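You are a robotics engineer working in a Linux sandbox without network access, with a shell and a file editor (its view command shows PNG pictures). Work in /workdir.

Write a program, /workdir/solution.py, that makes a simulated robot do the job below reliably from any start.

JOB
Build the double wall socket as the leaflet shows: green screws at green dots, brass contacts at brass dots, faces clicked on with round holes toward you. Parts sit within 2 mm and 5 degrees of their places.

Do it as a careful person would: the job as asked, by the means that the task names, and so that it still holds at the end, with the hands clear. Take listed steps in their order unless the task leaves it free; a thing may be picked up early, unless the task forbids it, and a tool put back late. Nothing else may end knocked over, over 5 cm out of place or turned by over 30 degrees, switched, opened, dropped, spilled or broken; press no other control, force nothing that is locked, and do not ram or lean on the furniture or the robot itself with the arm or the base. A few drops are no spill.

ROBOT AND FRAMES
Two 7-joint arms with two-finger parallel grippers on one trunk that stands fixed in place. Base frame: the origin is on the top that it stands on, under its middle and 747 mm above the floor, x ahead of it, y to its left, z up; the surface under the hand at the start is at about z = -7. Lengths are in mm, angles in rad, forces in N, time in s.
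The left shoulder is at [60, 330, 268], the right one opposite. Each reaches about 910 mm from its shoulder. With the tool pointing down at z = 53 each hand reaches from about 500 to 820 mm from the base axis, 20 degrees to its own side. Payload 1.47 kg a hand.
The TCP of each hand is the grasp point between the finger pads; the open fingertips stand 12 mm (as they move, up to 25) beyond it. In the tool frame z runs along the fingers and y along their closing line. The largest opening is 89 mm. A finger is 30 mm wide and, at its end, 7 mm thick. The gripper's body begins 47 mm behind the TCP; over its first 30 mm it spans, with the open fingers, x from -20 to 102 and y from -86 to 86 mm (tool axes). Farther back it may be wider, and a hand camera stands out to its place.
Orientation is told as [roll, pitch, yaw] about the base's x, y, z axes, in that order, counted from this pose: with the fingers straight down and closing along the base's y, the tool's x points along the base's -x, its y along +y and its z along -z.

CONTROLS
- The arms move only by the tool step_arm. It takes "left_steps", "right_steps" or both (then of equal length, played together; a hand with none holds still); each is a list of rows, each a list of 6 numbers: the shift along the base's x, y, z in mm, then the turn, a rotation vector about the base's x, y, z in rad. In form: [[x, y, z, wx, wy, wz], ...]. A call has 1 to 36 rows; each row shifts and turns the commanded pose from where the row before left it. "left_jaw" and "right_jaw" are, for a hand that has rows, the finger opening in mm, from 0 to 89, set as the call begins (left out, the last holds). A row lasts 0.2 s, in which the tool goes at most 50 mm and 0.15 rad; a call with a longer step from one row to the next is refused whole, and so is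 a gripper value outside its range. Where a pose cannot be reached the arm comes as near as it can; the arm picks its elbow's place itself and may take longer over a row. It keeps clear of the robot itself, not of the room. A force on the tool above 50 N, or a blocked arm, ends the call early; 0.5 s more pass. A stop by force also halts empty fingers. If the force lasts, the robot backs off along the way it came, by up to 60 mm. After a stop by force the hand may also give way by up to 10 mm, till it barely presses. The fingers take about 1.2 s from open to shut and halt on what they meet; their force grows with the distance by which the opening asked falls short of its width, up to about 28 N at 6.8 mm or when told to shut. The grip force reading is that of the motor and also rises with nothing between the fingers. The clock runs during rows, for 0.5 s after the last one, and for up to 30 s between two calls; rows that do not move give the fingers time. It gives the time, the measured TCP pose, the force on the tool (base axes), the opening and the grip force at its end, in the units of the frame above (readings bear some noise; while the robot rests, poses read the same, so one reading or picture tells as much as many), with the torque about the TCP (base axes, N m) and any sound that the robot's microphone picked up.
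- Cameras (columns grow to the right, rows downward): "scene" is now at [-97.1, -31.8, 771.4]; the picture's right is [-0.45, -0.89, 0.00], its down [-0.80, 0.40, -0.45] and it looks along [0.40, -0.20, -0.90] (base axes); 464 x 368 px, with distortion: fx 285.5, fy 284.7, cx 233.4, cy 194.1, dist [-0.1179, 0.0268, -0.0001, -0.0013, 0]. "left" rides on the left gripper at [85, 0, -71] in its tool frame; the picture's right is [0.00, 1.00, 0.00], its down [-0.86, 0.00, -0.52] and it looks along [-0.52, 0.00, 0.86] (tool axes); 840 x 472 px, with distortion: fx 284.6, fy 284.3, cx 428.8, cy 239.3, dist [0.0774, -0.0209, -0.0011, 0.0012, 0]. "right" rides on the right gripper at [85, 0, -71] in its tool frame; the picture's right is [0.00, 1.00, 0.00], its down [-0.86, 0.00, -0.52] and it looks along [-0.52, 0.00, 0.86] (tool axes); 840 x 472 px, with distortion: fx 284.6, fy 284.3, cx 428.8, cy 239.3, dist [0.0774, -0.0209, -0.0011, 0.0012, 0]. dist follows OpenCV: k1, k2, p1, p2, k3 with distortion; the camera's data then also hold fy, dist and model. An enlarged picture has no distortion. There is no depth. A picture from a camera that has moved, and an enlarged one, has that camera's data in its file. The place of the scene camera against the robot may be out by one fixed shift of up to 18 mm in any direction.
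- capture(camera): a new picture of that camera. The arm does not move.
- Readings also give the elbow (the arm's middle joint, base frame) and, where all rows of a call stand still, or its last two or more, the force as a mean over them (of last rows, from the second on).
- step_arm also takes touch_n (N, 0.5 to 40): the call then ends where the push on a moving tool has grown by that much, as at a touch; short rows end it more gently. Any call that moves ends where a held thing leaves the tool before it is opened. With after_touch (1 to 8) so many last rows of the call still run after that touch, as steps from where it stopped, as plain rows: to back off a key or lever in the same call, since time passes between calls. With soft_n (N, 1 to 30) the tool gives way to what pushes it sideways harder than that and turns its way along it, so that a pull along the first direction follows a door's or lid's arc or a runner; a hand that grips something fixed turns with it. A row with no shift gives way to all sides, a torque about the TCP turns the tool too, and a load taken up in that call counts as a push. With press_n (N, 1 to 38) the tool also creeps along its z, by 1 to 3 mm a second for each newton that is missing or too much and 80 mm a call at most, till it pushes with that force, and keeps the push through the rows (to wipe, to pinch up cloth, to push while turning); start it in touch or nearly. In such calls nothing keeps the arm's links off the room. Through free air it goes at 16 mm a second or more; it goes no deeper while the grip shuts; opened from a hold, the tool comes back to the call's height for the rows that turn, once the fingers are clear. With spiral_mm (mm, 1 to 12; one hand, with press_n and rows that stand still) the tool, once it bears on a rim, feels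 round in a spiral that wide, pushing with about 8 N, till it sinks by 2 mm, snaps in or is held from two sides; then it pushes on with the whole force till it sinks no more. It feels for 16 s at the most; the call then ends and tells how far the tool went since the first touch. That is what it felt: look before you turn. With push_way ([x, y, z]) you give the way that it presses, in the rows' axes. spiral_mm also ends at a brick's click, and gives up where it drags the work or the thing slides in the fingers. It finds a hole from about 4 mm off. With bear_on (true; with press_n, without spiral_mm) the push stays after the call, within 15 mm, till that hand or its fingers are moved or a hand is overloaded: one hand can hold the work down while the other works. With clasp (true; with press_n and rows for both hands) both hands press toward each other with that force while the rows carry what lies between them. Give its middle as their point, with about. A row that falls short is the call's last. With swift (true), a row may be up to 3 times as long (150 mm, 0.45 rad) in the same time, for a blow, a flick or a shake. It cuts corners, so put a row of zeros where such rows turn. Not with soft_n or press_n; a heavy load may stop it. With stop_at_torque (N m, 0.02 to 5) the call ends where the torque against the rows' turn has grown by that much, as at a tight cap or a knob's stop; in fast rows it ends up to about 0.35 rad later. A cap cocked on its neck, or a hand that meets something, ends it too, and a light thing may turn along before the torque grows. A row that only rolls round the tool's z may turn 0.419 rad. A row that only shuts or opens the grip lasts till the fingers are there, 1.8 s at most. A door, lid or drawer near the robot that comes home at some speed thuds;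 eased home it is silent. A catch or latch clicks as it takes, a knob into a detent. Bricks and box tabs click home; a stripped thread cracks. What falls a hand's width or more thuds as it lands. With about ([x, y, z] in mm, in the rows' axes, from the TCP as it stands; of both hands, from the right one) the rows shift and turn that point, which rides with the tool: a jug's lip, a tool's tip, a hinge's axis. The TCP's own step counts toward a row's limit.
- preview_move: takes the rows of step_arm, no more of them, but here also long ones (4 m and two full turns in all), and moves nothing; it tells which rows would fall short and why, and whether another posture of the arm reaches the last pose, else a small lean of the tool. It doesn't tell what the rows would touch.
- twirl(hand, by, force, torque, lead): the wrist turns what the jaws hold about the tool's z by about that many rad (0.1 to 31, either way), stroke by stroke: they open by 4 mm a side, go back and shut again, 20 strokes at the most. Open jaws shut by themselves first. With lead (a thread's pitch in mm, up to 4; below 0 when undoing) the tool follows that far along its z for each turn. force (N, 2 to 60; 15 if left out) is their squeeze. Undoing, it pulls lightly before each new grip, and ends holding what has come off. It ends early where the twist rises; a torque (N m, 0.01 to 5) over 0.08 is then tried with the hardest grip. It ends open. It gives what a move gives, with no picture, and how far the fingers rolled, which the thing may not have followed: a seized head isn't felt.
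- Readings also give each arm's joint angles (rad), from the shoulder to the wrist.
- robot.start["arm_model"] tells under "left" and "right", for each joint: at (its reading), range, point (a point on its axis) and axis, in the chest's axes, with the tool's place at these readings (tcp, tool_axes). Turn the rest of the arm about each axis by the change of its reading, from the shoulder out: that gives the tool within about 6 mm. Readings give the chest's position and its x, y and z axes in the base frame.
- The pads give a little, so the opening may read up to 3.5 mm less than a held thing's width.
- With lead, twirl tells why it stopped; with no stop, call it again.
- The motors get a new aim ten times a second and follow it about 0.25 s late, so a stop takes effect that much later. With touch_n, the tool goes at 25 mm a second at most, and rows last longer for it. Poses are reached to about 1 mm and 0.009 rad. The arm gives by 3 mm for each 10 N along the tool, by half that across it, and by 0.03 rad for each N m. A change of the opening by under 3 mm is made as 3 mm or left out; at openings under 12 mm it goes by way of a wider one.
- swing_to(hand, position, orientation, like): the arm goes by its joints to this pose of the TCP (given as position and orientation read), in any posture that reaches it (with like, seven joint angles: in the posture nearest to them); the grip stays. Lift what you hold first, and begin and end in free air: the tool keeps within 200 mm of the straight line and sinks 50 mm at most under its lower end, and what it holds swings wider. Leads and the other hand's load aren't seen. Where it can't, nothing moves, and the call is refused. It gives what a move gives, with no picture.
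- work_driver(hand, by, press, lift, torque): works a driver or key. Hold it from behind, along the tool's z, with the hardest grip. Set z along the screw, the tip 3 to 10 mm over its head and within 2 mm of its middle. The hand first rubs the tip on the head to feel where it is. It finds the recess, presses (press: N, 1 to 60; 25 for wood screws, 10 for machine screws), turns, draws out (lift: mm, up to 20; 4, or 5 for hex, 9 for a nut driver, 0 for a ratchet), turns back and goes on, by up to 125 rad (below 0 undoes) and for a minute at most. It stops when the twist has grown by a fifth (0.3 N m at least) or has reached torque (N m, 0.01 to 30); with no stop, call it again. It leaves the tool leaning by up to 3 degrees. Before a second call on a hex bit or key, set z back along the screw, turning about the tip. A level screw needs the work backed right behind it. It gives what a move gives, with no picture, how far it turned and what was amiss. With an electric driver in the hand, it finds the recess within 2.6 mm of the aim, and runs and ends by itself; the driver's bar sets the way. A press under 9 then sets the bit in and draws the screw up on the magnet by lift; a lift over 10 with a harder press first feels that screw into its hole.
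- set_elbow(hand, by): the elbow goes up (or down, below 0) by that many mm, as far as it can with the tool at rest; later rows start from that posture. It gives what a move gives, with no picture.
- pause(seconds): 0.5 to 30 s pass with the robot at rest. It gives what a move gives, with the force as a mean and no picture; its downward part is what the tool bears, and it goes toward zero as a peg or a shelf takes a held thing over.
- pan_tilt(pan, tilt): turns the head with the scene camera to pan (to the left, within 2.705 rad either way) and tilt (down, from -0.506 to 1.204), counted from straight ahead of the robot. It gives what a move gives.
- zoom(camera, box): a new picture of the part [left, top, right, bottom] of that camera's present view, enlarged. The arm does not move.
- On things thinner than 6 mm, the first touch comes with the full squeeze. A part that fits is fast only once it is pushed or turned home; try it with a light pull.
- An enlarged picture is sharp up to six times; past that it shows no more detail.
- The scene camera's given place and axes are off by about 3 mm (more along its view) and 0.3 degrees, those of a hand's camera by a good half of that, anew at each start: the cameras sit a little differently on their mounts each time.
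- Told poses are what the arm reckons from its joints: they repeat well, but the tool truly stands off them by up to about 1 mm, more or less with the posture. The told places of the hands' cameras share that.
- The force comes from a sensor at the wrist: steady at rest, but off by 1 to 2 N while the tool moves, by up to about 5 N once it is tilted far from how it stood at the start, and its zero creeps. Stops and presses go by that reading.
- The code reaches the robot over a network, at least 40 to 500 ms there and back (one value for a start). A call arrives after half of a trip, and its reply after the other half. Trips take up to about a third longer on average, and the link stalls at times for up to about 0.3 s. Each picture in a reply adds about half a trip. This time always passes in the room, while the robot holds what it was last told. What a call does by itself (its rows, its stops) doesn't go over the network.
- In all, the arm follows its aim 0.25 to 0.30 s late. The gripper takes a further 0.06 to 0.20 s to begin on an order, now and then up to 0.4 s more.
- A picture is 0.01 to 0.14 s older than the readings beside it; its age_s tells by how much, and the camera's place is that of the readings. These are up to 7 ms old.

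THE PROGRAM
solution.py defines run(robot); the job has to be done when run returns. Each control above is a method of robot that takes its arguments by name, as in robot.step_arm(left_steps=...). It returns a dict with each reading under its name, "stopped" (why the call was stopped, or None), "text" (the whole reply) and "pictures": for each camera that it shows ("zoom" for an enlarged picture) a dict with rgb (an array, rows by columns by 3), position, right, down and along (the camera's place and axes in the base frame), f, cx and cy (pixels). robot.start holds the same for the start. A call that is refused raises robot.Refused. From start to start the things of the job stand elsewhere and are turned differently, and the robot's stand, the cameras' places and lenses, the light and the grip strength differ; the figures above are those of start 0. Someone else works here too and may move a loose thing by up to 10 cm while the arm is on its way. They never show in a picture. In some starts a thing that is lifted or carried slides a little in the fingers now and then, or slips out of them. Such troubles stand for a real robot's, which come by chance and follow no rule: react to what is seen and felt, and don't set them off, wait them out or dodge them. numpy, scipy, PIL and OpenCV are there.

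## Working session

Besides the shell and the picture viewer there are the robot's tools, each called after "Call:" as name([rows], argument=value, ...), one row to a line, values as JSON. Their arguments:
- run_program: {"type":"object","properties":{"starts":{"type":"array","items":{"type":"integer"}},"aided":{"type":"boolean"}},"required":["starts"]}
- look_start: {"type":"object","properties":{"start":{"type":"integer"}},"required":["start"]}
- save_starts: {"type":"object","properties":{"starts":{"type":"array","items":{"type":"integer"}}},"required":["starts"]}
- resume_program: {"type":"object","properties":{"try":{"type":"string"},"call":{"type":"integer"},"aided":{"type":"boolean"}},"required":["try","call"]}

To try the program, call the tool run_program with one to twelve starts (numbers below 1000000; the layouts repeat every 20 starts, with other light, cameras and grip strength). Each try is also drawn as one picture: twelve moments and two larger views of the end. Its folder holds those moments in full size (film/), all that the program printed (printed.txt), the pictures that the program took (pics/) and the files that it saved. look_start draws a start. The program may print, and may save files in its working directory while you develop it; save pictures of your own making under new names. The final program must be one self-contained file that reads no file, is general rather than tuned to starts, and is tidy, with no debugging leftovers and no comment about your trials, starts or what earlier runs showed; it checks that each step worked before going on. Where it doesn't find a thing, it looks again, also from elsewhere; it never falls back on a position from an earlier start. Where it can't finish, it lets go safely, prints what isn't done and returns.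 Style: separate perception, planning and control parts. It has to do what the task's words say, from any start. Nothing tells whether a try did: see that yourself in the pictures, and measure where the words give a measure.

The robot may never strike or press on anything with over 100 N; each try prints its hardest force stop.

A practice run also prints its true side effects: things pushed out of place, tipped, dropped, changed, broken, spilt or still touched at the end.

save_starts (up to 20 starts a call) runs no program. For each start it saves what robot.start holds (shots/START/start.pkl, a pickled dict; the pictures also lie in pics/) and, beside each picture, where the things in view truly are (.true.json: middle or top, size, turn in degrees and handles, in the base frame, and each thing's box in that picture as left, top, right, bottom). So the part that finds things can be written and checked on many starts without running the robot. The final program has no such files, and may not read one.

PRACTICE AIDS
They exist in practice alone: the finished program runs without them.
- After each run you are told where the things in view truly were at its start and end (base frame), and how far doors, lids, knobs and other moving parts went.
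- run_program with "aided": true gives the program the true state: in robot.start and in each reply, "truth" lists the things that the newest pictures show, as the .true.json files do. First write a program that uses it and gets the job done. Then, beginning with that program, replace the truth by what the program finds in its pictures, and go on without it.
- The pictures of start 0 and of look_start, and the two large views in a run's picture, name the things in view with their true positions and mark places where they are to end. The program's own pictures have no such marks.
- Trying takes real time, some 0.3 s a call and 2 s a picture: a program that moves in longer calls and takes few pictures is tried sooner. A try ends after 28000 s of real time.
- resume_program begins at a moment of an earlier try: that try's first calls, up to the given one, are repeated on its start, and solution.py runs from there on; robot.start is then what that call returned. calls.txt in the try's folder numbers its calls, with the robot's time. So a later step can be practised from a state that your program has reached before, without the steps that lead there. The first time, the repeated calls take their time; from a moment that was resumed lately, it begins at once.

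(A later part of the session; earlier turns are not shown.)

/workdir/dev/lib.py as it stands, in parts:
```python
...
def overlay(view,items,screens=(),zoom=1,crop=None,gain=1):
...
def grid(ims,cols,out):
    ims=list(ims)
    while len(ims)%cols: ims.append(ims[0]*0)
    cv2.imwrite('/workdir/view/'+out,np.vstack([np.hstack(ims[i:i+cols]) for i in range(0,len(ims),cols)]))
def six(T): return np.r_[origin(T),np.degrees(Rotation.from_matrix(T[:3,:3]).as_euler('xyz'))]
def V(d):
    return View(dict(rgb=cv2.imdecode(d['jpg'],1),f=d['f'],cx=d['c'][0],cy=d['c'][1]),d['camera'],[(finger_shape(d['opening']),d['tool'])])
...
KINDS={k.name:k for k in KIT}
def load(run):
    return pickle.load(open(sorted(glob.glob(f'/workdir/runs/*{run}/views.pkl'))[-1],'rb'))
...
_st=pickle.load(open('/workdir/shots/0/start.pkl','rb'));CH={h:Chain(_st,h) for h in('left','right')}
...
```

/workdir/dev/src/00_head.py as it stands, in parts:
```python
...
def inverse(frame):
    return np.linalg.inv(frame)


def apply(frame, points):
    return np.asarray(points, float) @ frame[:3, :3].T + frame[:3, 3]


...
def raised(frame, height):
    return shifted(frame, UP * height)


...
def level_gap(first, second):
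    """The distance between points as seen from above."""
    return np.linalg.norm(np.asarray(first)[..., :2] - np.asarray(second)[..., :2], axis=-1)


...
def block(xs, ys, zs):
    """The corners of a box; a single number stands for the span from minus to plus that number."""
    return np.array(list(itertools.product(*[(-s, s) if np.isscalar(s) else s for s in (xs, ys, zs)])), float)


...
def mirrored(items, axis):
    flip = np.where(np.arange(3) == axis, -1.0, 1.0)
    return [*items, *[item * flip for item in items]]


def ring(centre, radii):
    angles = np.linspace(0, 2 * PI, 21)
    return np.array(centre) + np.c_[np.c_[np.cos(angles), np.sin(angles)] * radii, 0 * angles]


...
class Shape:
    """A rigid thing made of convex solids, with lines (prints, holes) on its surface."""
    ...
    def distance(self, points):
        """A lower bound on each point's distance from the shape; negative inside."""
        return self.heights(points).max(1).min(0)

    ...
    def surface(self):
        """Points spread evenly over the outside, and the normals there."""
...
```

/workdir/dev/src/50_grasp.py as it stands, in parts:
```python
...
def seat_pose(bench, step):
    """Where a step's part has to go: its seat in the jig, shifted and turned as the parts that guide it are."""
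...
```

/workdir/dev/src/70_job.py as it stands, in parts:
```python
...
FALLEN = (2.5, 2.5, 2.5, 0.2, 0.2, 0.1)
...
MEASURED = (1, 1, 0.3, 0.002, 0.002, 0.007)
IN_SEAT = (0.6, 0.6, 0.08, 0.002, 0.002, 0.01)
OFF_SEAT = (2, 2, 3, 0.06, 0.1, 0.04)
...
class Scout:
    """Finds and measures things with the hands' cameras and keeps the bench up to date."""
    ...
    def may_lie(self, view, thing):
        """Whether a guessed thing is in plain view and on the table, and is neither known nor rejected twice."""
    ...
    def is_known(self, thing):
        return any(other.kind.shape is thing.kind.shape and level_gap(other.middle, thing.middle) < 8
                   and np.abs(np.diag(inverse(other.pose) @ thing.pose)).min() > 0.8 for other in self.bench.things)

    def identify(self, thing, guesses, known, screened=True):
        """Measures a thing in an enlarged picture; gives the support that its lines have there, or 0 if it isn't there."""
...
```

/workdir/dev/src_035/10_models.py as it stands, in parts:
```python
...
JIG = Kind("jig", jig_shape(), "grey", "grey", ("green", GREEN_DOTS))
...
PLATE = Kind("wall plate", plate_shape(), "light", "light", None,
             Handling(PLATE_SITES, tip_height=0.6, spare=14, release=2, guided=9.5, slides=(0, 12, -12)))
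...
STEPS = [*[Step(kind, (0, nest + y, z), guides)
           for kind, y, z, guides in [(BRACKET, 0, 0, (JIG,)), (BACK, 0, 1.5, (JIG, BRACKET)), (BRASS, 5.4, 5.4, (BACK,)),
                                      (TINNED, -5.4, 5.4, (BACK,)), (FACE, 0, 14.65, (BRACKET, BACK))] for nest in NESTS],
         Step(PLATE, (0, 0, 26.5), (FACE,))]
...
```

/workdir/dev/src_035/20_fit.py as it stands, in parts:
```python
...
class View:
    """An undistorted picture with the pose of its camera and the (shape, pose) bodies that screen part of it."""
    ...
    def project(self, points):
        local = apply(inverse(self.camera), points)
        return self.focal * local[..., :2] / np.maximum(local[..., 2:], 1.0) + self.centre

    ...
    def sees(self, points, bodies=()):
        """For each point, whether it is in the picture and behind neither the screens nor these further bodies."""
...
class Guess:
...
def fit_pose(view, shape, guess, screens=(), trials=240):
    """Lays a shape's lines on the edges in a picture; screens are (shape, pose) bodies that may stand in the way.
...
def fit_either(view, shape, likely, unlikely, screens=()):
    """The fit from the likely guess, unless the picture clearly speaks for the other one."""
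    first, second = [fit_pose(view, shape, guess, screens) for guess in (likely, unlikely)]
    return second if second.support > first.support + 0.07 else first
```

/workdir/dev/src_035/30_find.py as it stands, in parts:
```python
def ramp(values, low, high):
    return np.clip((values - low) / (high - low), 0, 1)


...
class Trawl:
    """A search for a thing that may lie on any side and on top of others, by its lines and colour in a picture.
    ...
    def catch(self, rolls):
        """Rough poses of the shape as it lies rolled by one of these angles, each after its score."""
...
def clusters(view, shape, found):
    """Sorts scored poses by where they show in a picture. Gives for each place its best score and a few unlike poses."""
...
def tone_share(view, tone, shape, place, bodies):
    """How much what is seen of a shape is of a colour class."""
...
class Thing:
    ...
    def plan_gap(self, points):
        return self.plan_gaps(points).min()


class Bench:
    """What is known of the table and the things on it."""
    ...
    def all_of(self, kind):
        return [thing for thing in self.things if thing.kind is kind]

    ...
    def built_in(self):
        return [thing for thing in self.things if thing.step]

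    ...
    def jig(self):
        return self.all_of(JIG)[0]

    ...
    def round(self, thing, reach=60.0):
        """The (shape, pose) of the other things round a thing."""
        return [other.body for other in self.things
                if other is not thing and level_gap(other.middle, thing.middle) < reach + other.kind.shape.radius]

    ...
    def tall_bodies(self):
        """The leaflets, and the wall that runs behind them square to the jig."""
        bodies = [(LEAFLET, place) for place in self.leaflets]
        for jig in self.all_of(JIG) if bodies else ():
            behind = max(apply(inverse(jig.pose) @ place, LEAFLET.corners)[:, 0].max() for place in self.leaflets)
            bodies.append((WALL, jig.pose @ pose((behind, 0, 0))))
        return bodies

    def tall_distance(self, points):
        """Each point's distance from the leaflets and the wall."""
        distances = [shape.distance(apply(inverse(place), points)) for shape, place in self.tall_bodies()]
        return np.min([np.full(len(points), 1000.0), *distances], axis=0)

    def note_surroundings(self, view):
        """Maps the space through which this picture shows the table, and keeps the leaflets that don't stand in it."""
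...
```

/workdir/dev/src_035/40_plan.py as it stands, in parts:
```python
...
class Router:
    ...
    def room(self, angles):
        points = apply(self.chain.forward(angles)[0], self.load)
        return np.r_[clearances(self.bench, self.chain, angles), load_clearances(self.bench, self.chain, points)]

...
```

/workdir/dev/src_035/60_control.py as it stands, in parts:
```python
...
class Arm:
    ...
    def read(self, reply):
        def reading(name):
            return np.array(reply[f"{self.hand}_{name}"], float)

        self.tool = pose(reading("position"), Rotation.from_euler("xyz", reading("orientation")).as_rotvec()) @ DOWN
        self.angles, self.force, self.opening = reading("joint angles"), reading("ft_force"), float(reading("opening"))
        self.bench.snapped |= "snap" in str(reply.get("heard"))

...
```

```bash
cd /workdir/dev; cat src/20_fit*; cat ed.py
```

```text
# ======================================================================================================================
# Perception
# ======================================================================================================================

class View:
    """An undistorted picture with the pose of its camera and the (shape, pose) bodies that screen part of it."""

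    def __init__(self, picture, camera, screens=()):
        self.rgb = np.asarray(picture["rgb"], np.float32)
        self.camera, self.screens = camera, screens
        self.focal = picture["f"]
        self.centre = np.array([picture["cx"], picture["cy"]])

    def project(self, points):
        local = apply(inverse(self.camera), points)
        return self.focal * local[..., :2] / np.maximum(local[..., 2:], 1.0) + self.centre

    def contains(self, pixels, margin=3):
        return ((pixels >= margin) & (pixels < np.array(self.rgb.shape[1::-1]) - 1 - margin)).all(-1)

    def on_level(self, pixels, height):
        """Where the rays through these pixels meet a level plane."""
        pixels = np.asarray(pixels, float)
        rays = np.insert((pixels - self.centre) / self.focal, 2, 1.0, axis=-1) @ self.camera[:3, :3].T
        return origin(self.camera) + rays * (height - self.camera[2, 3]) / np.minimum(rays[..., 2:], -1e-3)

    def sees(self, points, bodies=()):
        """For each point, whether it is in the picture and behind neither the screens nor these further bodies."""
        seen = self.contains(self.project(points))
        for shape, place in [*self.screens, *bodies]:
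            if seen.any():
                local = inverse(place)
                seen[seen] = ~shape.hides(apply(local, origin(self.camera)), apply(local, points[seen]))
        return seen

    def tone(self, name, points):
        """For a table (rows, columns) of points, how much each looks like a colour class; zero outside the picture."""
        pixels = self.project(points)
        return look_up(self.tones[name], pixels) * self.contains(pixels, 0)

    @cached_property
    def tones(self):
        return tones(self)

    @cached_property
    def smooth(self):
        return cv2.GaussianBlur(self.rgb, (0, 0), 0.8)

    @cached_property
    def slopes(self):
        return [cv2.Sobel(self.smooth, -1, *order, scale=1 / 8) for order in ((1, 0), (0, 1))]

    @cached_property
    def grain(self):
        return float(np.median(np.linalg.norm(self.slopes[0][::3, ::3], axis=-1))) + 0.1


def camera_pose(picture):
    return frame_of(picture["position"], [picture["right"], picture["down"], picture["along"]])


def zoom_box(lens, points):
    """A box of the raw picture, in its proportions, round points given in the camera's frame."""
    size = np.array(lens["rgb"].shape[1::-1])
    rays = np.clip(points[:, :2] / np.maximum(points[:, 2:], 1.0), -1.5, 1.5)
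    square = np.minimum((rays ** 2).sum(1, keepdims=True), 2.5)
    pixels = lens["f"] * rays * (1 + lens["dist"][0] * square + lens["dist"][1] * square ** 2) + [lens["cx"], lens["cy"]]
    half = size / 2 * np.clip(((np.ptp(pixels, axis=0) + 24) / size).max(), 1 / 6, 1)
    centre = np.clip((pixels.min(0) + pixels.max(0)) / 2, half, size - half)
    return [int(round(value)) for value in (*(centre - half), *(centre + half))]


def look_up(image, pixels):
    return cv2.remap(image, pixels.astype(np.float32), None, cv2.INTER_LINEAR, borderMode=cv2.BORDER_REPLICATE)


class EdgeScan:
    """The picture edges that lie across a shape's visible lines, and how the lines move with the shape's pose."""

    def __init__(self, view, shape, place, screens, reach, most):
        local, tangents = shape.edges
        points = apply(place, local)
        along = view.project(points + 0.01 * tangents @ place[:3, :3].T) - view.project(points)
        self.scale = view.focal / max(apply(inverse(view.camera) @ place, shape.middle)[2], 30.0)
        chosen = np.flatnonzero(np.linalg.norm(along, axis=1) > 0.003 * self.scale)
        chosen = chosen[view.sees(points[chosen], [*screens, (shape, place)])]
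        self.chosen = chosen = np.sort(np.random.default_rng(0).permutation(chosen)[:most])
        if not len(chosen):
            return
        self.pixels = view.project(points[chosen])
        along = unit(along[chosen])
        self.normals = along[:, ::-1] * [1, -1]
        nudges = np.diag([1e-2] * 3 + [1e-4] * 3)
        self.jacobian = np.stack([((view.project(apply(place @ pose(d[:3], d[3:]), local[chosen])) - self.pixels)
                                   * self.normals).sum(1) / d.sum() for d in nudges], axis=1)
        self.reach = int(np.clip(reach * self.scale, 6, 120))
        self.find_peaks(view, along)

    def find_peaks(self, view, along):
        """Tables (line point, offset) of the nearest edge's place and its distinctness from 0 to 1."""
        offsets = np.arange(-self.reach, self.reach + 1)
        grid = self.pixels[:, None] + offsets[:, None] * self.normals[:, None]
        dx, dy = [np.mean([look_up(slope, grid + side * along[:, None]) for side in (-1.5, 0, 1.5)], axis=0)
                  for slope in view.slopes]
        across, lengthwise = [np.linalg.norm(dx * way[:, :1, None] + dy * way[:, 1:, None], axis=-1)
                              for way in (self.normals, along)]
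        before, after = np.roll(across, 1, 1), np.roll(across, -1, 1)
        clear = np.maximum(across - 1.2 * lengthwise - 1.3 * view.grain, 0)
        weight = clear / (clear + view.grain + 0.012 * look_up(view.smooth, grid).mean(-1))
        peak = (across > before) & (across >= after) & (weight > 0.2)
        peak[:, [0, -1]] = False
        place = offsets + np.where(peak, 0.5 * (after - before) / np.maximum(2 * across - before - after, 1e-6), 1e3)
        index = np.arange(len(offsets))
        lower = np.maximum.accumulate(np.where(peak, index, -10000), axis=1)
        upper = np.minimum.accumulate(np.where(peak, index, 10000)[:, ::-1], axis=1)[:, ::-1]
        nearest = np.where(index - lower < upper - index, lower, upper).clip(0, index[-1])
        self.peak_place = np.take_along_axis(place, nearest, 1).astype(np.float32)
        self.peak_weight = np.take_along_axis(weight * peak, nearest, 1).astype(np.float32)

    def match(self, twists, width):
        """For each trial twist: where the line points ought to lie, and how much each one counts."""
        moved = (twists @ self.jacobian.T).astype(np.float32)
        cell = np.arange(len(self.chosen)), (moved + self.reach + 0.5).astype(int).clip(0, 2 * self.reach)
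        aim = self.peak_place[cell]
        miss = (aim - moved) / max(width * self.scale, 0.9)
        return aim, self.peak_weight[cell] * np.exp(-0.5 * np.minimum(miss * miss, 50))


@dataclass
class Guess:
    pose: np.ndarray
    spread: tuple  # the expected error along and about the axes
    depth: float = 0.0  # a further error along the line of sight
    axes: np.ndarray = field(default_factory=pose)


@dataclass
class Fit:
    pose: np.ndarray
    support: float  # the share of the visible lines that the picture confirms
    count: int  # the number of visible line points


def fit_pose(view, shape, guess, screens=(), trials=240):
    """Lays a shape's lines on the edges in a picture; screens are (shape, pose) bodies that may stand in the way.

    Many trial poses are drawn to the nearest edges and the best supported one is kept.
    """
    sight = np.r_[unit(origin(guess.pose) - origin(view.camera)), 0, 0, 0]
    errors = np.vstack([np.diag(guess.spread) @ np.kron(np.eye(2), guess.axes[:3, :3].T), guess.depth * sight])
    errors = errors @ np.kron(np.eye(2), guess.pose[:3, :3])
    size = np.linalg.norm([*np.multiply(guess.spread, np.repeat([1, shape.radius / 2], 3)), guess.depth / 6])
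    stiffness = 6.0 * np.linalg.inv(errors.T @ errors)
    random = np.random.default_rng(1)
    fit = Fit(guess.pose, 0.0, 0)
    for share, number, most in ((1.0, trials, 260), (0.3, trials // 3, 320), (0.0, 1, 900)):
        scan = EdgeScan(view, shape, fit.pose, screens, 2.2 * size * share + 1, most)
        if len(scan.chosen) < 12:
            return Fit(fit.pose, 0.0, 0)
        products = (scan.jacobian[:, :, None] * scan.jacobian[:, None]).reshape(-1, 36)
        home = twist_of(inverse(fit.pose) @ guess.pose)
        twists = random.normal(size=(number, 7)) @ errors * share
        twists[0] = 0
        for width in np.geomspace(np.clip(0.25 * size * share, 0.25, 1.2), 0.13, 8):
            aim, weight = scan.match(twists, width)
            normal = (weight @ products).reshape(-1, 6, 6) + stiffness
            twists = np.linalg.solve(normal, ((weight * aim) @ scan.jacobian + stiffness @ home)[..., None])[..., 0]
        supports = scan.match(twists, 0.2)[1].mean(1)
        best = np.argmax(supports - 0.0005 * ((twists - home) @ stiffness * (twists - home)).sum(1))
        fit = Fit(fit.pose @ pose(twists[best, :3], twists[best, 3:]), float(supports[best]), len(scan.chosen))
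    return fit


def fit_either(view, shape, likely, unlikely, screens=()):
    """The fit from the likely guess, unless the picture clearly speaks for the other one."""
    first, second = [fit_pose(view, shape, guess, screens) for guess in (likely, unlikely)]
    return second if second.support > first.support + 0.07 else first

import glob
def sub(old,new,count=1):
    hits=[f for f in sorted(glob.glob('/workdir/dev/src/*.py')) if old in open(f).read()]
    assert len(hits)==1,(len(hits),old)
    s=open(hits[0]).read();assert count is None or s.count(old)==count,(s.count(old),old)
    open(hits[0],'w').write(s.replace(old,new))
def between(start,end,new):
    hits=[f for f in sorted(glob.glob('/workdir/dev/src/*.py')) if start in open(f).read()]
    assert len(hits)==1,(len(hits),start)
    s=open(hits[0]).read();assert s.count(start)==1,start;i=s.index(start);j=s.index(end,i+1) if end else len(s)
    open(hits[0],'w').write(s[:i]+new+s[j:])
```

```bash
cd /workdir/dev; export OMP_NUM_THREADS=1 OPENBLAS_NUM_THREADS=1; cat > t_seat.py <<'E'
from lib import *
import re,collections
R=collections.defaultdict(list)
for r in sorted(glob.glob('/workdir/runs/03[25]_*')):
    o=pickle.load(open(r+'/views.pkl','rb'))
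    for l in open(r+'/log.txt'):
        if '<misfit None' not in l: continue
        i=int(re.search(r' v(\d+)',l).group(1))
        if i+1>=len(o): continue
        d=o[i+1];b=Bench();b.table=d['table'];b.things=[Thing(KINDS[n],p,STEPS[s] if type(s) is int else None) for n,p,s in d['things']]
        v=V(o[i]);n=len(b.built_in())
        for k in (n-1,n):
            if k>=len(STEPS): continue
            st=STEPS[k];seat=seat_pose(b,st);t=next((t for t in b.things if t.step is st),None) or Thing(st.kind,seat)
            f=fit_pose(v,st.kind.shape,Guess(seat,IN_SEAT),b.round(t))
            g=fit_either(v,st.kind.shape,Guess(seat,IN_SEAT),Guess(raised(seat,3),OFF_SEAT),b.round(t))
            R[st.kind.name,k<n].append((f.support,g.support,f.count,tone_share(v,st.kind.tone,st.kind.shape,f.pose,b.round(t)),tone_share(v,st.kind.proof,st.kind.shape,f.pose,b.round(t))))
for k in sorted(R):
    a=np.array(R[k]);print(k,len(a),'min',a.min(0),'med',np.median(a,0),'max',a.max(0))
E
python3 t_seat.py
```

```text
('back', False) 38 min [  0.06   0.08 668.     0.48   0.48] med [  0.08   0.17 683.5    0.63   0.63] max [  0.1    0.21 687.     0.73   0.73]
('back', True) 38 min [  0.49   0.49 652.     0.97   0.97] med [  0.61   0.61 655.5    1.     1.  ] max [  0.69   0.69 662.     1.     1.  ]
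('bracket', False) 20 min [  0.02   0.02 364.     0.     0.  ] med [  0.03   0.03 373.     0.     0.  ] max [  0.04   0.12 376.     0.13   0.  ]
('bracket', True) 39 min [  0.62   0.62 331.     0.84   0.68] med [  0.68   0.68 339.     0.92   0.88] max [  0.71   0.71 348.     0.95   0.93]
('brass contact', False) 38 min [  0.14   0.15 138.     0.04   0.01] med [  0.19   0.2  153.     0.45   0.15] max [  0.24   0.32 155.     0.85   0.31]
('brass contact', True) 38 min [  0.65   0.65 191.     1.     0.85] med [  0.74   0.74 206.     1.     0.91] max [  0.83   0.83 215.     1.     0.96]
('face', False) 38 min [  0.13   0.25 419.     0.     0.  ] med [  0.19   0.33 419.     0.12   0.12] max [  0.23   0.39 420.     0.24   0.24]
('face', True) 38 min [  0.68   0.68 319.     0.46   0.46] med [  0.78   0.78 323.5    0.62   0.62] max [  0.83   0.83 331.     0.87   0.87]
('tinned contact', False) 38 min [  0.08   0.11 143.     0.94   0.73] med [  0.21   0.23 155.     1.     0.86] max [  0.27   0.5  169.     1.     1.  ]
('tinned contact', True) 38 min [  0.7    0.7  192.     1.     0.91] med [  0.79   0.79 206.     1.     0.99] max [  0.85   0.85 215.     1.     1.  ]
('wall plate', False) 19 min [  0.19   0.2  249.     0.15   0.15] med [  0.23   0.33 258.     0.24   0.24] max [  0.28   0.38 294.     0.3    0.3 ]
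```

```bash
cd /workdir/dev; export OMP_NUM_THREADS=1 OPENBLAS_NUM_THREADS=1; grep -l SLIP ../runs/*/log.txt | tr '\n' ' '; grep -h -A22 ">misfit wall plate" ../runs/03[25]_*/log.txt | grep "fit wall plate" | grep -o " s0\.[0-9]*" | paste - - | awk '{print $1}' | sort | tr '\n' ' '
cat > emu.py <<'E'
"""offline replay of the searches in aided stress runs"""
from lib import *
import re,types
TN={'bracket':'socket bracket','back':'socket back','face':'socket face'}
def cases(pat='036_*'):
    out=[]
    for r in sorted(glob.glob('/workdir/runs/'+pat)):
        L=open(r+'/log.txt').read().split('\n');fresh=False
        for n,l in enumerate(L):
            if 'SLIP' in l or 'left the tool' in l: fresh=True
            m=re.search(r' v(\d+) +>recover (.*) \[(.*)\]',l)
            if not m: continue
            ind=len(l)-len(l[16:].lstrip());e=next(k for k in range(n+1,len(L)) if len(L[k])-len(L[k][16:].lstrip())<=ind)
            out.append(dict(run=r.split('/')[-1],kind=m.group(2),point=np.array(m.group(3).split(),float),v0=int(m.group(1))+1,v1=int(re.search(r' v(\d+)',L[e]).group(1)),fresh=fresh,call=int(l.split()[0])));fresh=False
    return out
class EmuArm:
    def __init__(s,ds):
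        s.ds=sorted(ds,key=lambda d:d['f']);s.ims=[cv2.imdecode(d['jpg'],1) for d in s.ds];s.tool=ds[0]['tool'];s.wide=V(ds[0]);s.lens=_st['pictures']['left'];s.n=0
    def view(s): return s.wide
    def close_up(s,points,margin=0.):
        points=(points[:,None]+block(margin,margin,[0])).reshape(-1,3);w=s.wide;s.n+=1
        px=w.project(points).clip(-100,1000);size=np.array(w.rgb.shape[1::-1]);k=np.clip(((np.ptp(px,axis=0)+24)/size).max(),1/6,1);half=size/2*k;c=np.clip((px.min(0)+px.max(0))/2,half,size-half)
        f=w.focal/k;cc=(w.centre-(c-half))/k;K=lambda f,c:np.array([[f,0,c[0]],[0,f,c[1]],[0,0,1]]);im=np.zeros((*size[::-1],3),np.uint8)
        for d,src in zip(s.ds,s.ims):
            if d['f']>1.5*f: break
            H=K(f,cc)@w.camera[:3,:3].T@d['camera'][:3,:3]@np.linalg.inv(K(d['f'],d['c']))
            m=cv2.warpPerspective(np.ones(src.shape[:2],np.uint8),H,tuple(size),flags=cv2.INTER_NEAREST)>0
            if m.mean()>.8 or d is s.ds[0] or m[size[1]//4:-size[1]//4,size[0]//3:-size[0]//3].all(): im[m]=cv2.warpPerspective(src,H,tuple(size),flags=cv2.INTER_CUBIC,borderMode=cv2.BORDER_REPLICATE)[m]
        return View(dict(rgb=im,f=f,cx=cc[0],cy=cc[1]),w.camera,w.screens)
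from lib import _st
_O={}
def setup(c):
    if c['run'] not in _O: _O.clear();_O[c['run']]=load(c['run']);_O['b']=Bench();_O['i']=0
    o=_O[c['run']];b=_O['b']
    if _O['i']>c['v0']: b=_O['b']=Bench();_O['i']=0
    L=open(f"/workdir/runs/{c['run']}/log.txt").read();wide=[int(v)+1 for v in re.findall(r' v(-?\d+) +>look_round',L)]
    for i in wide:
        if _O['i']<=i<c['v0']: b.table=o[i]['table'];b.note_surroundings(V(o[i]))
    _O['i']=c['v0'];d=o[c['v0']];b.table=d['table'];b.things=[Thing(KINDS[n],p,STEPS[s] if type(s) is int else None) for n,p,s in d['things']]
    w=[i for i in wide if c['v0']<=i<=c['v1']]+[c['v1']+1];arms=[EmuArm(o[i:j]) for i,j in zip(w,w[1:])]
    k=KINDS[c['kind']];T={}
    for e in o[c['v0']:c['v1']+1]:
        for t in e['truth']:
            if t['name']==TN.get(k.name,k.name) and all(level_gap(t['centre'],q.middle)>9 for q in b.all_of(k)): T[tuple(np.round(np.array(t['centre'])/20))]=t
    return b,arms,k,min(T.values(),key=lambda t:level_gap(t['centre'],c['point']),default=None)
if __name__=='__main__':
    for c in cases():
        if c['fresh']:
            b,arms,k,t=setup(c)
            print(c['run'][-3:],c['call'],k.name[:6],len(arms),t and (round(level_gap(t['centre'],c['point'])),'z',round(c['point'][2]-b.table),t.get('tilt'),round(t['foot_top_z'][0]-b.table) if 'foot_top_z' in t else None,'J' if b.jig.plan_gap(np.array(t['centre']))<5 else ''),end=' | ')
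E
python3 emu.py
```

```text
../runs/036_start120/log.txt ../runs/036_start121/log.txt ../runs/036_start122/log.txt ../runs/036_start123/log.txt ../runs/036_start124/log.txt ../runs/036_start125/log.txt ../runs/036_start126/log.txt ../runs/036_start127/log.txt s0.64 s0.65 s0.67 s0.74 s0.74 s0.75 s0.76 s0.78 s0.79 s0.81 s0.81 s0.81 s0.81 s0.81 s0.82 s0.82 s0.84 s0.85 s0.88 120 148 bracke 3 (58, 'z', 62, 96, -2, '') | 120 219 bracke 3 (34, 'z', 67, 120, -10, '') | 120 320 back 1 (82, 'z', 60, 0, 0, '') | 120 403 brass  1 (33, 'z', 61, 90, 0, '') | 120 449 brass  3 (53, 'z', 61, 90, 0, 'J') | 120 546 brass  1 (6, 'z', 61, 0, 0, '') | 120 579 brass  1 (44, 'z', 61, 83, 0, '') | 120 617 brass  1 (34, 'z', 170, 90, 0, '') | 120 645 brass  1 (12, 'z', 54, 90, 0, '') | 121 311 tinned 1 (49, 'z', 63, 68, 0, '') | 121 372 tinned 3 (3, 'z', 46, 90, 1, '') | 121 455 tinned 1 (2, 'z', 61, 0, 1, '') | 121 503 face 1 (62, 'z', 61, 0, 0, '') | 121 563 face 1 (32, 'z', 100, 180, 1, '') | 121 641 face 2 (122, 'z', 142, 0, 1, '') | 121 701 face 1 (42, 'z', 61, 180, 1, '') | 121 773 face 1 (58, 'z', 98, 0, 1, '') | 121 886 wall p 1 (36, 'z', 55, 0, 1, '') | 122 103 wall p 2 (47, 'z', 146, 11, 18, '') | 122 163 wall p 1 (2, 'z', 54, 0, 4, '') | 122 210 bracke 1 (4, 'z', 62, 177, 12, 'J') | 122 261 back 1 (19, 'z', 60, 0, 0, '') | 122 287 back 1 (70, 'z', 61, 180, 0, '') | 122 369 back 3 (41, 'z', 60, 36, -1, 'J') | 122 423 back 1 (27, 'z', 188, 180, 0, '') | 122 461 back 3 (103, 'z', 175, 23, -1, '') | 122 600 tinned 2 (1, 'z', 61, 0, 17, 'J') | 123 121 bracke 1 (26, 'z', 62, 180, 1, '') | 123 147 bracke 1 (7, 'z', 62, 170, 13, 'J') | 123 250 back 1 (36, 'z', 81, 0, 0, '') | 123 336 brass  1 (33, 'z', 60, 33, 12, 'J') | 124 116 wall p 1 (32, 'z', 56, 10, 0, '') | 124 202 back 1 (46, 'z', 60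, 0, -1, '') | 124 231 back 1 (19, 'z', 60, 0, -1, '') | 124 263 back 1 (6, 'z', 60, 0, 0, '') | 124 283 back 1 (56, 'z', 60, 0, 0, '') | 124 303 back 2 (14, 'z', 60, 25, 11, 'J') | 124 346 back 1 (44, 'z', 69, 0, 0, '') | 124 405 brass  1 (53, 'z', 62, 77, -1, '') | 124 471 brass  1 (17, 'z', 2, 90, 0, '') | 124 513 brass  1 (3, 'z', 54, 90, 0, '') | 124 581 brass  1 (1, 'z', 60, 0, 0, '') | 124 620 tinned 2 (1, 'z', 67, 0, 6, '') | 124 778 wall p 1 (20, 'z', 170, 0, 0, '') | 124 803 wall p 1 (41, 'z', 169, 10, 0, '') | 125 99 bracke 3 (32, 'z', 62, 120, -10, '') | 125 234 bracke 3 (4, 'z', 61, 120, -10, '') | 125 352 bracke 1 (45, 'z', 192, 176, -2, '') | 125 504 face 1 (38, 'z', 61, 0, 0, '') | 125 528 face 1 None | 125 581 face 1 None | 125 640 face 1 None | 125 669 face 1 (26, 'z', 76, 180, 0, '') | 125 700 face 1 (64, 'z', 68, 180, 0, '') | 125 862 face 1 (251, 'z', 188, 180, 0, '') | 126 95 bracke 2 (16, 'z', 63, 169, 12, 'J') | 126 167 bracke 1 (41, 'z', 63, 180, 0, '') | 126 207 back 1 (46, 'z', 60, 0, 0, '') | 126 268 brass  1 (48, 'z', 63, 0, 0, '') | 126 321 brass  1 (42, 'z', 62, 0, 0, '') | 127 102 wall p 1 (1, 'z', 54, 0, 0, '') | 127 122 bracke 1 (6, 'z', 62, 174, 12, 'J') | 127 176 bracke 2 (77, 'z', 62, 120, -9, '') | 127 237 bracke 1 (18, 'z', 66, 180, 0, '') | 127 277 back 2 (30, 'z', 61, 90, 0, '') | 127 319 back 1 (16, 'z', 60, 0, 36, 'J') | 127 347 back 1 (71, 'z', 75, 13, 0, '') | 127 478 tinned 1 (48, 'z', 64, 0, 12, '') | 127 508 tinned 2 (37, 'z', 61, 17, 17, 'J') | 
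```

```bash
cd /workdir/dev; export OMP_NUM_THREADS=1 OPENBLAS_NUM_THREADS=1; cat > emu1.py <<'E'
from emu import *
part=int(sys.argv[1]);out=[]
C=cases();runs=sorted({c['run'] for c in C});seen=Counter()
for c in C:
    if runs.index(c['run'])%2!=part: continue
    if not c['fresh']:
        seen[c['run']]+=1
        if seen[c['run']]>3: continue
    b,arms,kind,t=setup(c)
    for a,arm in enumerate(arms):
        s=Scout(types.SimpleNamespace(arm=arm,chains=CH),b)
        rolls = np.radians([-20, 0, 20] if kind is PLATE else range(0, 360, 30))
        point, groups = np.r_[c['point'][:2], b.table], []
        for centre in [point, *ring(point, 125)[::3]]:
            if all(score < s.SURE / 2 for score, _ in groups):
                view = arm.close_up(centre[None], 75)
                bodies = [thing.body for thing in b.things if thing.plan_gap(centre) < 120]
                found = clusters(view, kind.shape, Trawl(view, kind, centre, bodies).catch(rolls))
                groups += [group for group in found[:8] if s.may_lie(view, Thing(kind, group[1][0]))]
        for score, places in sorted(groups, key=lambda group: -group[0])[:5]:
            th = Thing(kind, places[0])
            sup = s.identify(th, [Guess(place, FALLEN, 8) for place in places], known=True, screened=False)
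            if sup and not s.is_known(th):
                P=np.vstack([th.corners, apply(th.pose, kind.shape.surface[0][:300])]);v=arm.close_up(th.corners,7)
                cl=min([P[:,2].min()-b.table,*[sh.distance(apply(inverse(p),P)).min() for sh,p in b.round(th)]])
                out.append(dict(c,a=a,score=score,sup=sup,cl=cl,bare=np.mean(b.room()(P)>0),leaf=v.sees(th.corners,b.tall_bodies()).mean(),tall=b.tall_distance(P).min(),proof=tone_share(v,kind.proof,kind.shape,th.pose,[]),table=tone_share(v,'table',kind.shape,th.pose,[]),d=level_gap(th.middle,point),err=np.linalg.norm(th.middle-t['centre']) if t else -1,pose=th.pose))
pickle.dump(out,open(f'emu1_{part}.pkl','wb'))
E
(time python3 emu1.py 0) 2>&1 | tail -4 & (time python3 emu1.py 1) 2>&1 | tail -4; wait
```

```text
Still running in the background as job /tmp/bash_jobs.1000/4d299dd24cbf (pid 10426).
```

```bash
cd /workdir/dev; cat /tmp/bash_jobs.1000/4d299dd24cbf/stdout | grep -v "^$" | head -8; cat > t.py <<'E'
from lib import *
R=[r for p in(0,1) for r in pickle.load(open(f'emu1_{p}.pkl','rb')) if r['err']>=0]
F=('score','sup','cl','bare','leaf','proof','table','d')
for k in KINDS:
  for name,sel in(('true',lambda e:e<12),('near',lambda e:12<=e<30),('false',lambda e:e>=30)):
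    a=np.array([[r[f] for f in F] for r in R if r['kind']==k and sel(r['err'])])
    if len(a): print(k[:6],name,len(a),' '.join(f"{f}:{lo:.2g}/{m:.2g}/{hi:.3g}" for f,lo,m,hi in zip(F,*np.percentile(a,[0,50,100],axis=0).round(2))))
E
python3 t.py
```

```text
real	10m14.415s
user	10m2.045s
sys	0m6.085s
real	12m41.082s
user	12m30.270s
sys	0m7.966s
wall p true 9 score:0.33/0.55/0.82 sup:0.73/0.86/0.9 cl:0.01/0.6/3.62 bare:0.7/1/1 leaf:1/1/1 proof:0.97/0.98/0.99 table:0/0/0 d:0.51/32/46.7
bracke true 28 score:0.44/0.55/0.67 sup:0.5/0.58/0.78 cl:-0.69/0.07/0.77 bare:0/1/1 leaf:1/1/1 proof:0.21/0.5/0.93 table:0/0.01/0.12 d:2.8/35/163
back true 29 score:0.47/0.64/0.77 sup:0.41/0.61/0.82 cl:-8.7/-0.22/1.67 bare:0/0.56/1 leaf:1/1/1 proof:0.61/0.92/1 table:0/0.04/0.18 d:6.2/41/103
back near 23 score:0.38/0.47/0.62 sup:0.4/0.48/0.68 cl:-23/-2.9/13.2 bare:0/1/1 leaf:1/1/1 proof:0.36/0.78/1 table:0/0.21/0.59 d:10/31/99
back false 43 score:0.3/0.46/0.55 sup:0.41/0.49/0.64 cl:-25/-5.9/33.2 bare:0/0.12/1 leaf:0.43/1/1 proof:0.24/0.65/1 table:0/0.01/0.52 d:6.2/56/140
face true 14 score:0.39/0.7/0.79 sup:0.55/0.79/0.92 cl:-0.33/0.06/0.32 bare:0.82/1/1 leaf:1/1/1 proof:0.78/0.86/0.97 table:0/0/0.12 d:12/38/122
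face near 1 score:0.46/0.46/0.46 sup:0.64/0.64/0.64 cl:11/11/11.2 bare:1/1/1 leaf:1/1/1 proof:0.7/0.7/0.7 table:0.17/0.17/0.17 d:11/11/10.9
face false 11 score:0.44/0.52/0.54 sup:0.51/0.59/0.68 cl:-9.1/18/25.3 bare:0.03/0.8/1 leaf:0.5/1/1 proof:0.58/0.92/0.97 table:0/0/0.07 d:72/1.4e+02/178
brass  true 17 score:0.59/0.64/0.76 sup:0.58/0.73/0.82 cl:-0.47/-0.24/-0 bare:0/0.72/1 leaf:1/1/1 proof:0.49/0.88/0.95 table:0/0/0.03 d:1.3/33/52.9
brass  near 4 score:0.37/0.46/0.53 sup:0.59/0.6/0.61 cl:-0.49/-0.24/-0.13 bare:0/0.11/1 leaf:1/1/1 proof:0.25/0.34/0.89 table:0/0/0.04 d:21/47/71
brass  false 24 score:0.29/0.43/0.66 sup:0.5/0.59/0.85 cl:-15/-0.28/21.2 bare:0/0.17/1 leaf:0/1/1 proof:0.04/0.16/0.9 table:0/0/0.28 d:11/85/204
tinned true 10 score:0.44/0.6/0.7 sup:0.5/0.74/0.85 cl:-0.6/-0.27/0 bare:0/0.52/1 leaf:1/1/1 proof:0.58/0.97/1 table:0/0/0.04 d:1.1/3.5/49
tinned near 2 score:0.45/0.54/0.63 sup:0.61/0.63/0.64 cl:-0.48/3.5/7.46 bare:0/0.5/1 leaf:1/1/1 proof:0.99/0.99/0.99 table:0/0.02/0.03 d:3.9/25/45.8
tinned false 19 score:0.39/0.5/0.62 sup:0.5/0.55/0.75 cl:-4.1/-0.07/30.8 bare:0.01/0.6/1 leaf:0.86/1/1 proof:0.59/1/1 table:0/0.08/0.6 d:72/1.1e+02/224
```

```bash
cd /workdir/dev; cat > t.py <<'E'
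from lib import *
R=[r for p in(0,1) for r in pickle.load(open(f'emu1_{p}.pkl','rb')) if r['err']>=0]
M={'old':lambda r:r['score']+r['sup'],
'new':lambda r:(r['score']+r['sup']/KINDS[r['kind']].clarity**.5-.3*ramp(abs(r['cl']),2,8)+.3*(r['proof']-r['table']-.8))*(r['leaf']>.95)}
from collections import defaultdict
for n,m in M.items():
    T=np.array([m(r) for r in R if r['err']<10]);Fa=np.array([m(r) for r in R if r['err']>=10])
    print(n,'true',np.percentile(T,[0,5,25,50]),'false',np.percentile(Fa,[50,75,90,95,100]))
G=defaultdict(list)
for r in R: G[r['run'][-3:],r['call'],r['kind'][:6]].append(r)
m=M['new']
for k,g in G.items():
    t=max([m(r) for r in g if r['err']<10],default=0);f=max([r for r in g if r['err']>=10],key=m,default=None)
    if f and (m(f)>t-.1 or m(f)>1.1) or t<1.05: print(k,round(t,2),f and (round(m(f),2),{x:round(float(f[x]),2) for x in('a','score','sup','cl','proof','table','err','d')},six(f['pose']).round()))
E
python3 t.py | sed 's/np.float64//g; s/array//; s/  */ /g'
```

```text
old true [0.92 0.98 1.14 1.32] false [1.01 1.1 1.15 1.19 1.51]
new true [0.84 0.9 1.11 1.35] false [0.76 0.91 1.01 1.07 1.54]
('120', 148, 'bracke') 1.0 None
('120', 219, 'bracke') 0.97 None
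('120', 449, 'brass ') 0 (np.float32(0.6), {'a': 0.0, 'score': 0.43, 'sup': 0.6, 'cl': 6.81, 'proof': 0.17, 'table': 0.0, 'err': 206.7, 'd': 204.04}, ([424., 2., 10., -49., -4., 113.]))
('120', 617, 'brass ') 1.23 ((1.54), {'a': 0.0, 'score': 0.66, 'sup': 0.85, 'cl': -0.28, 'proof': 0.9, 'table': 0.01, 'err': 85.68, 'd': 69.09}, ([309., -40., -6., -91., -2., 95.]))
('120', 645, 'brass ') 1.32 ((1.32), {'a': 0.0, 'score': 0.58, 'sup': 0.76, 'cl': -0.42, 'proof': 0.75, 'table': 0.0, 'err': 98.32, 'd': 105.55}, ([ 253., -106., 2., 70., -25., -99.]))
('120', 721, 'brass ') 0 ((0.55), {'a': 0.0, 'score': 0.55, 'sup': 0.52, 'cl': 20.94, 'proof': 0.07, 'table': 0.0, 'err': 270.44, 'd': 104.1}, ([ 507., -65., 31., -152., -7., -106.]))
('120', 773, 'brass ') 0 (np.float32(0.74), {'a': 2.0, 'score': 0.39, 'sup': 0.61, 'cl': -0.31, 'proof': 0.17, 'table': 0.24, 'err': 249.58, 'd': 22.8}, ([462., 17., 3., 6., 2., -71.]))
('120', 828, 'brass ') 0 (np.float32(0.49), {'a': 1.0, 'score': 0.37, 'sup': 0.5, 'cl': 4.2, 'proof': 0.15, 'table': 0.26, 'err': 246.98, 'd': 24.94}, ([ 463., 4., 31., -173., 2., -71.]))
('122', 287, 'back') 0 ((1.06), {'a': 0.0, 'score': 0.63, 'sup': 0.54, 'cl': -3.99, 'proof': 0.61, 'table': 0.07, 'err': 11.16, 'd': 62.71}, ([ 438., -94., 7., 103., 2., -102.]))
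('122', 423, 'back') 1.02 ((0.65), {'a': 0.0, 'score': 0.49, 'sup': 0.59, 'cl': -11.57, 'proof': 0.52, 'table': 0.39, 'err': 13.59, 'd': 18.11}, ([ 334., -136., -4., 69., -0., 7.]))
('122', 600, 'tinned') 0 (np.float32(1.16), {'a': 1.0, 'score': 0.45, 'sup': 0.64, 'cl': -0.48, 'proof': 0.99, 'table': 0.0, 'err': 15.82, 'd': 3.86}, ([ 308., -27., 40., -151., 14., -6.]))
('121', 311, 'tinned') 0 (np.float32(1.01), {'a': 0.0, 'score': 0.63, 'sup': 0.61, 'cl': 7.46, 'proof': 0.99, 'table': 0.03, 'err': 18.62, 'd': 45.8}, ([227., -85., 15., 76., -8., -2.]))
('125', 99, 'bracke') 0.98 None
('125', 862, 'face') 0 ((0.95), {'a': 0.0, 'score': 0.54, 'sup': 0.68, 'cl': 22.23, 'proof': 0.94, 'table': 0.0, 'err': 350.76, 'd': 128.86}, ([ 477., 202., 36., -131., -2., 96.]))
('127', 319, 'back') 1.53 (np.float32(1.1), {'a': 0.0, 'score': 0.62, 'sup': 0.66, 'cl': -8.29, 'proof': 0.96, 'table': 0.02, 'err': 22.17, 'd': 18.88}, ([359., -37., 18., 90., -1., 120.]))
('127', 478, 'tinned') 1.45 (np.float32(1.18), {'a': 0.0, 'score': 0.53, 'sup': 0.59, 'cl': -0.17, 'proof': 1.0, 'table': 0.0, 'err': 118.94, 'd': 78.99}, ([ 348., -103., 22., -167., -0., -8.]))
```

```bash
cd /workdir/dev; export OMP_NUM_THREADS=1 OPENBLAS_NUM_THREADS=1; cp -r src src_036; grep -n "last_seen" src/*; cat > t.py <<'E'
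from lib import *
o=load('036_start120');d=o[171];v=V(d);J=[p for n,p,s in d['things'] if n=='jig'][0]
ims=[]
for r,i in(('120',171),('120',159),('123',110),('123',115)):
    d=load('036_start'+r)[i];v=V(d);J=[p for n,p,s in d['things'] if n=='jig'][0]
    J=fit_pose(v,JIG.shape,Guess(J,MEASURED),[(KINDS[n].shape,p) for n,p,s in d['things'] if s is not None]).pose
    best=max((fit_pose(v,Shape(mirrored([block(a,(61.5,b),(-12,c))],1),spacing=1),Guess(J,(.02,)*3+(1e-4,)*3),[(JIG.shape,J)],3).support,a,b,c) for a in(9.5,10,10.5) for b in(79,80,81,82) for c in(-10,-9,-8,-7))
    print(best)
    _,a,b,c=best
    ims.append(cv2.resize(overlay(v,[(Shape(mirrored([block(a,(61.5,b),(-12,c)),block(3.6,(67.6,74.8),(c,c+3))],1),spacing=1),J)]),(720,408)))
grid(ims,2,'a.png')
E
python3 t.py
```

```text
src/30_find.py:308:        self.last_seen = {}  # for a kind, where one of its parts was lost, until that has been taken again
src/30_find.py:368:        self.last_seen.setdefault(thing.kind, thing.middle)
src/70_job.py:216:        self.bench.last_seen.pop(thing.kind, None)
src/70_job.py:366:        for kind in (JIG, *self.bench.last_seen, step.kind):
src/70_job.py:388:        if kind in self.bench.missing() and kind in self.bench.last_seen:
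src/70_job.py:389:            self.scout.recover(kind, self.bench.last_seen[kind])
src/70_job.py:433:            self.bench.last_seen.pop(thing.kind, None)
(0.27659523487091064, 10.5, 82, -10)
(0.2411426454782486, 10.5, 79, -10)
(0.11180303990840912, 10.5, 79, -10)
(0.30462217330932617, 10.5, 80, -10)
```

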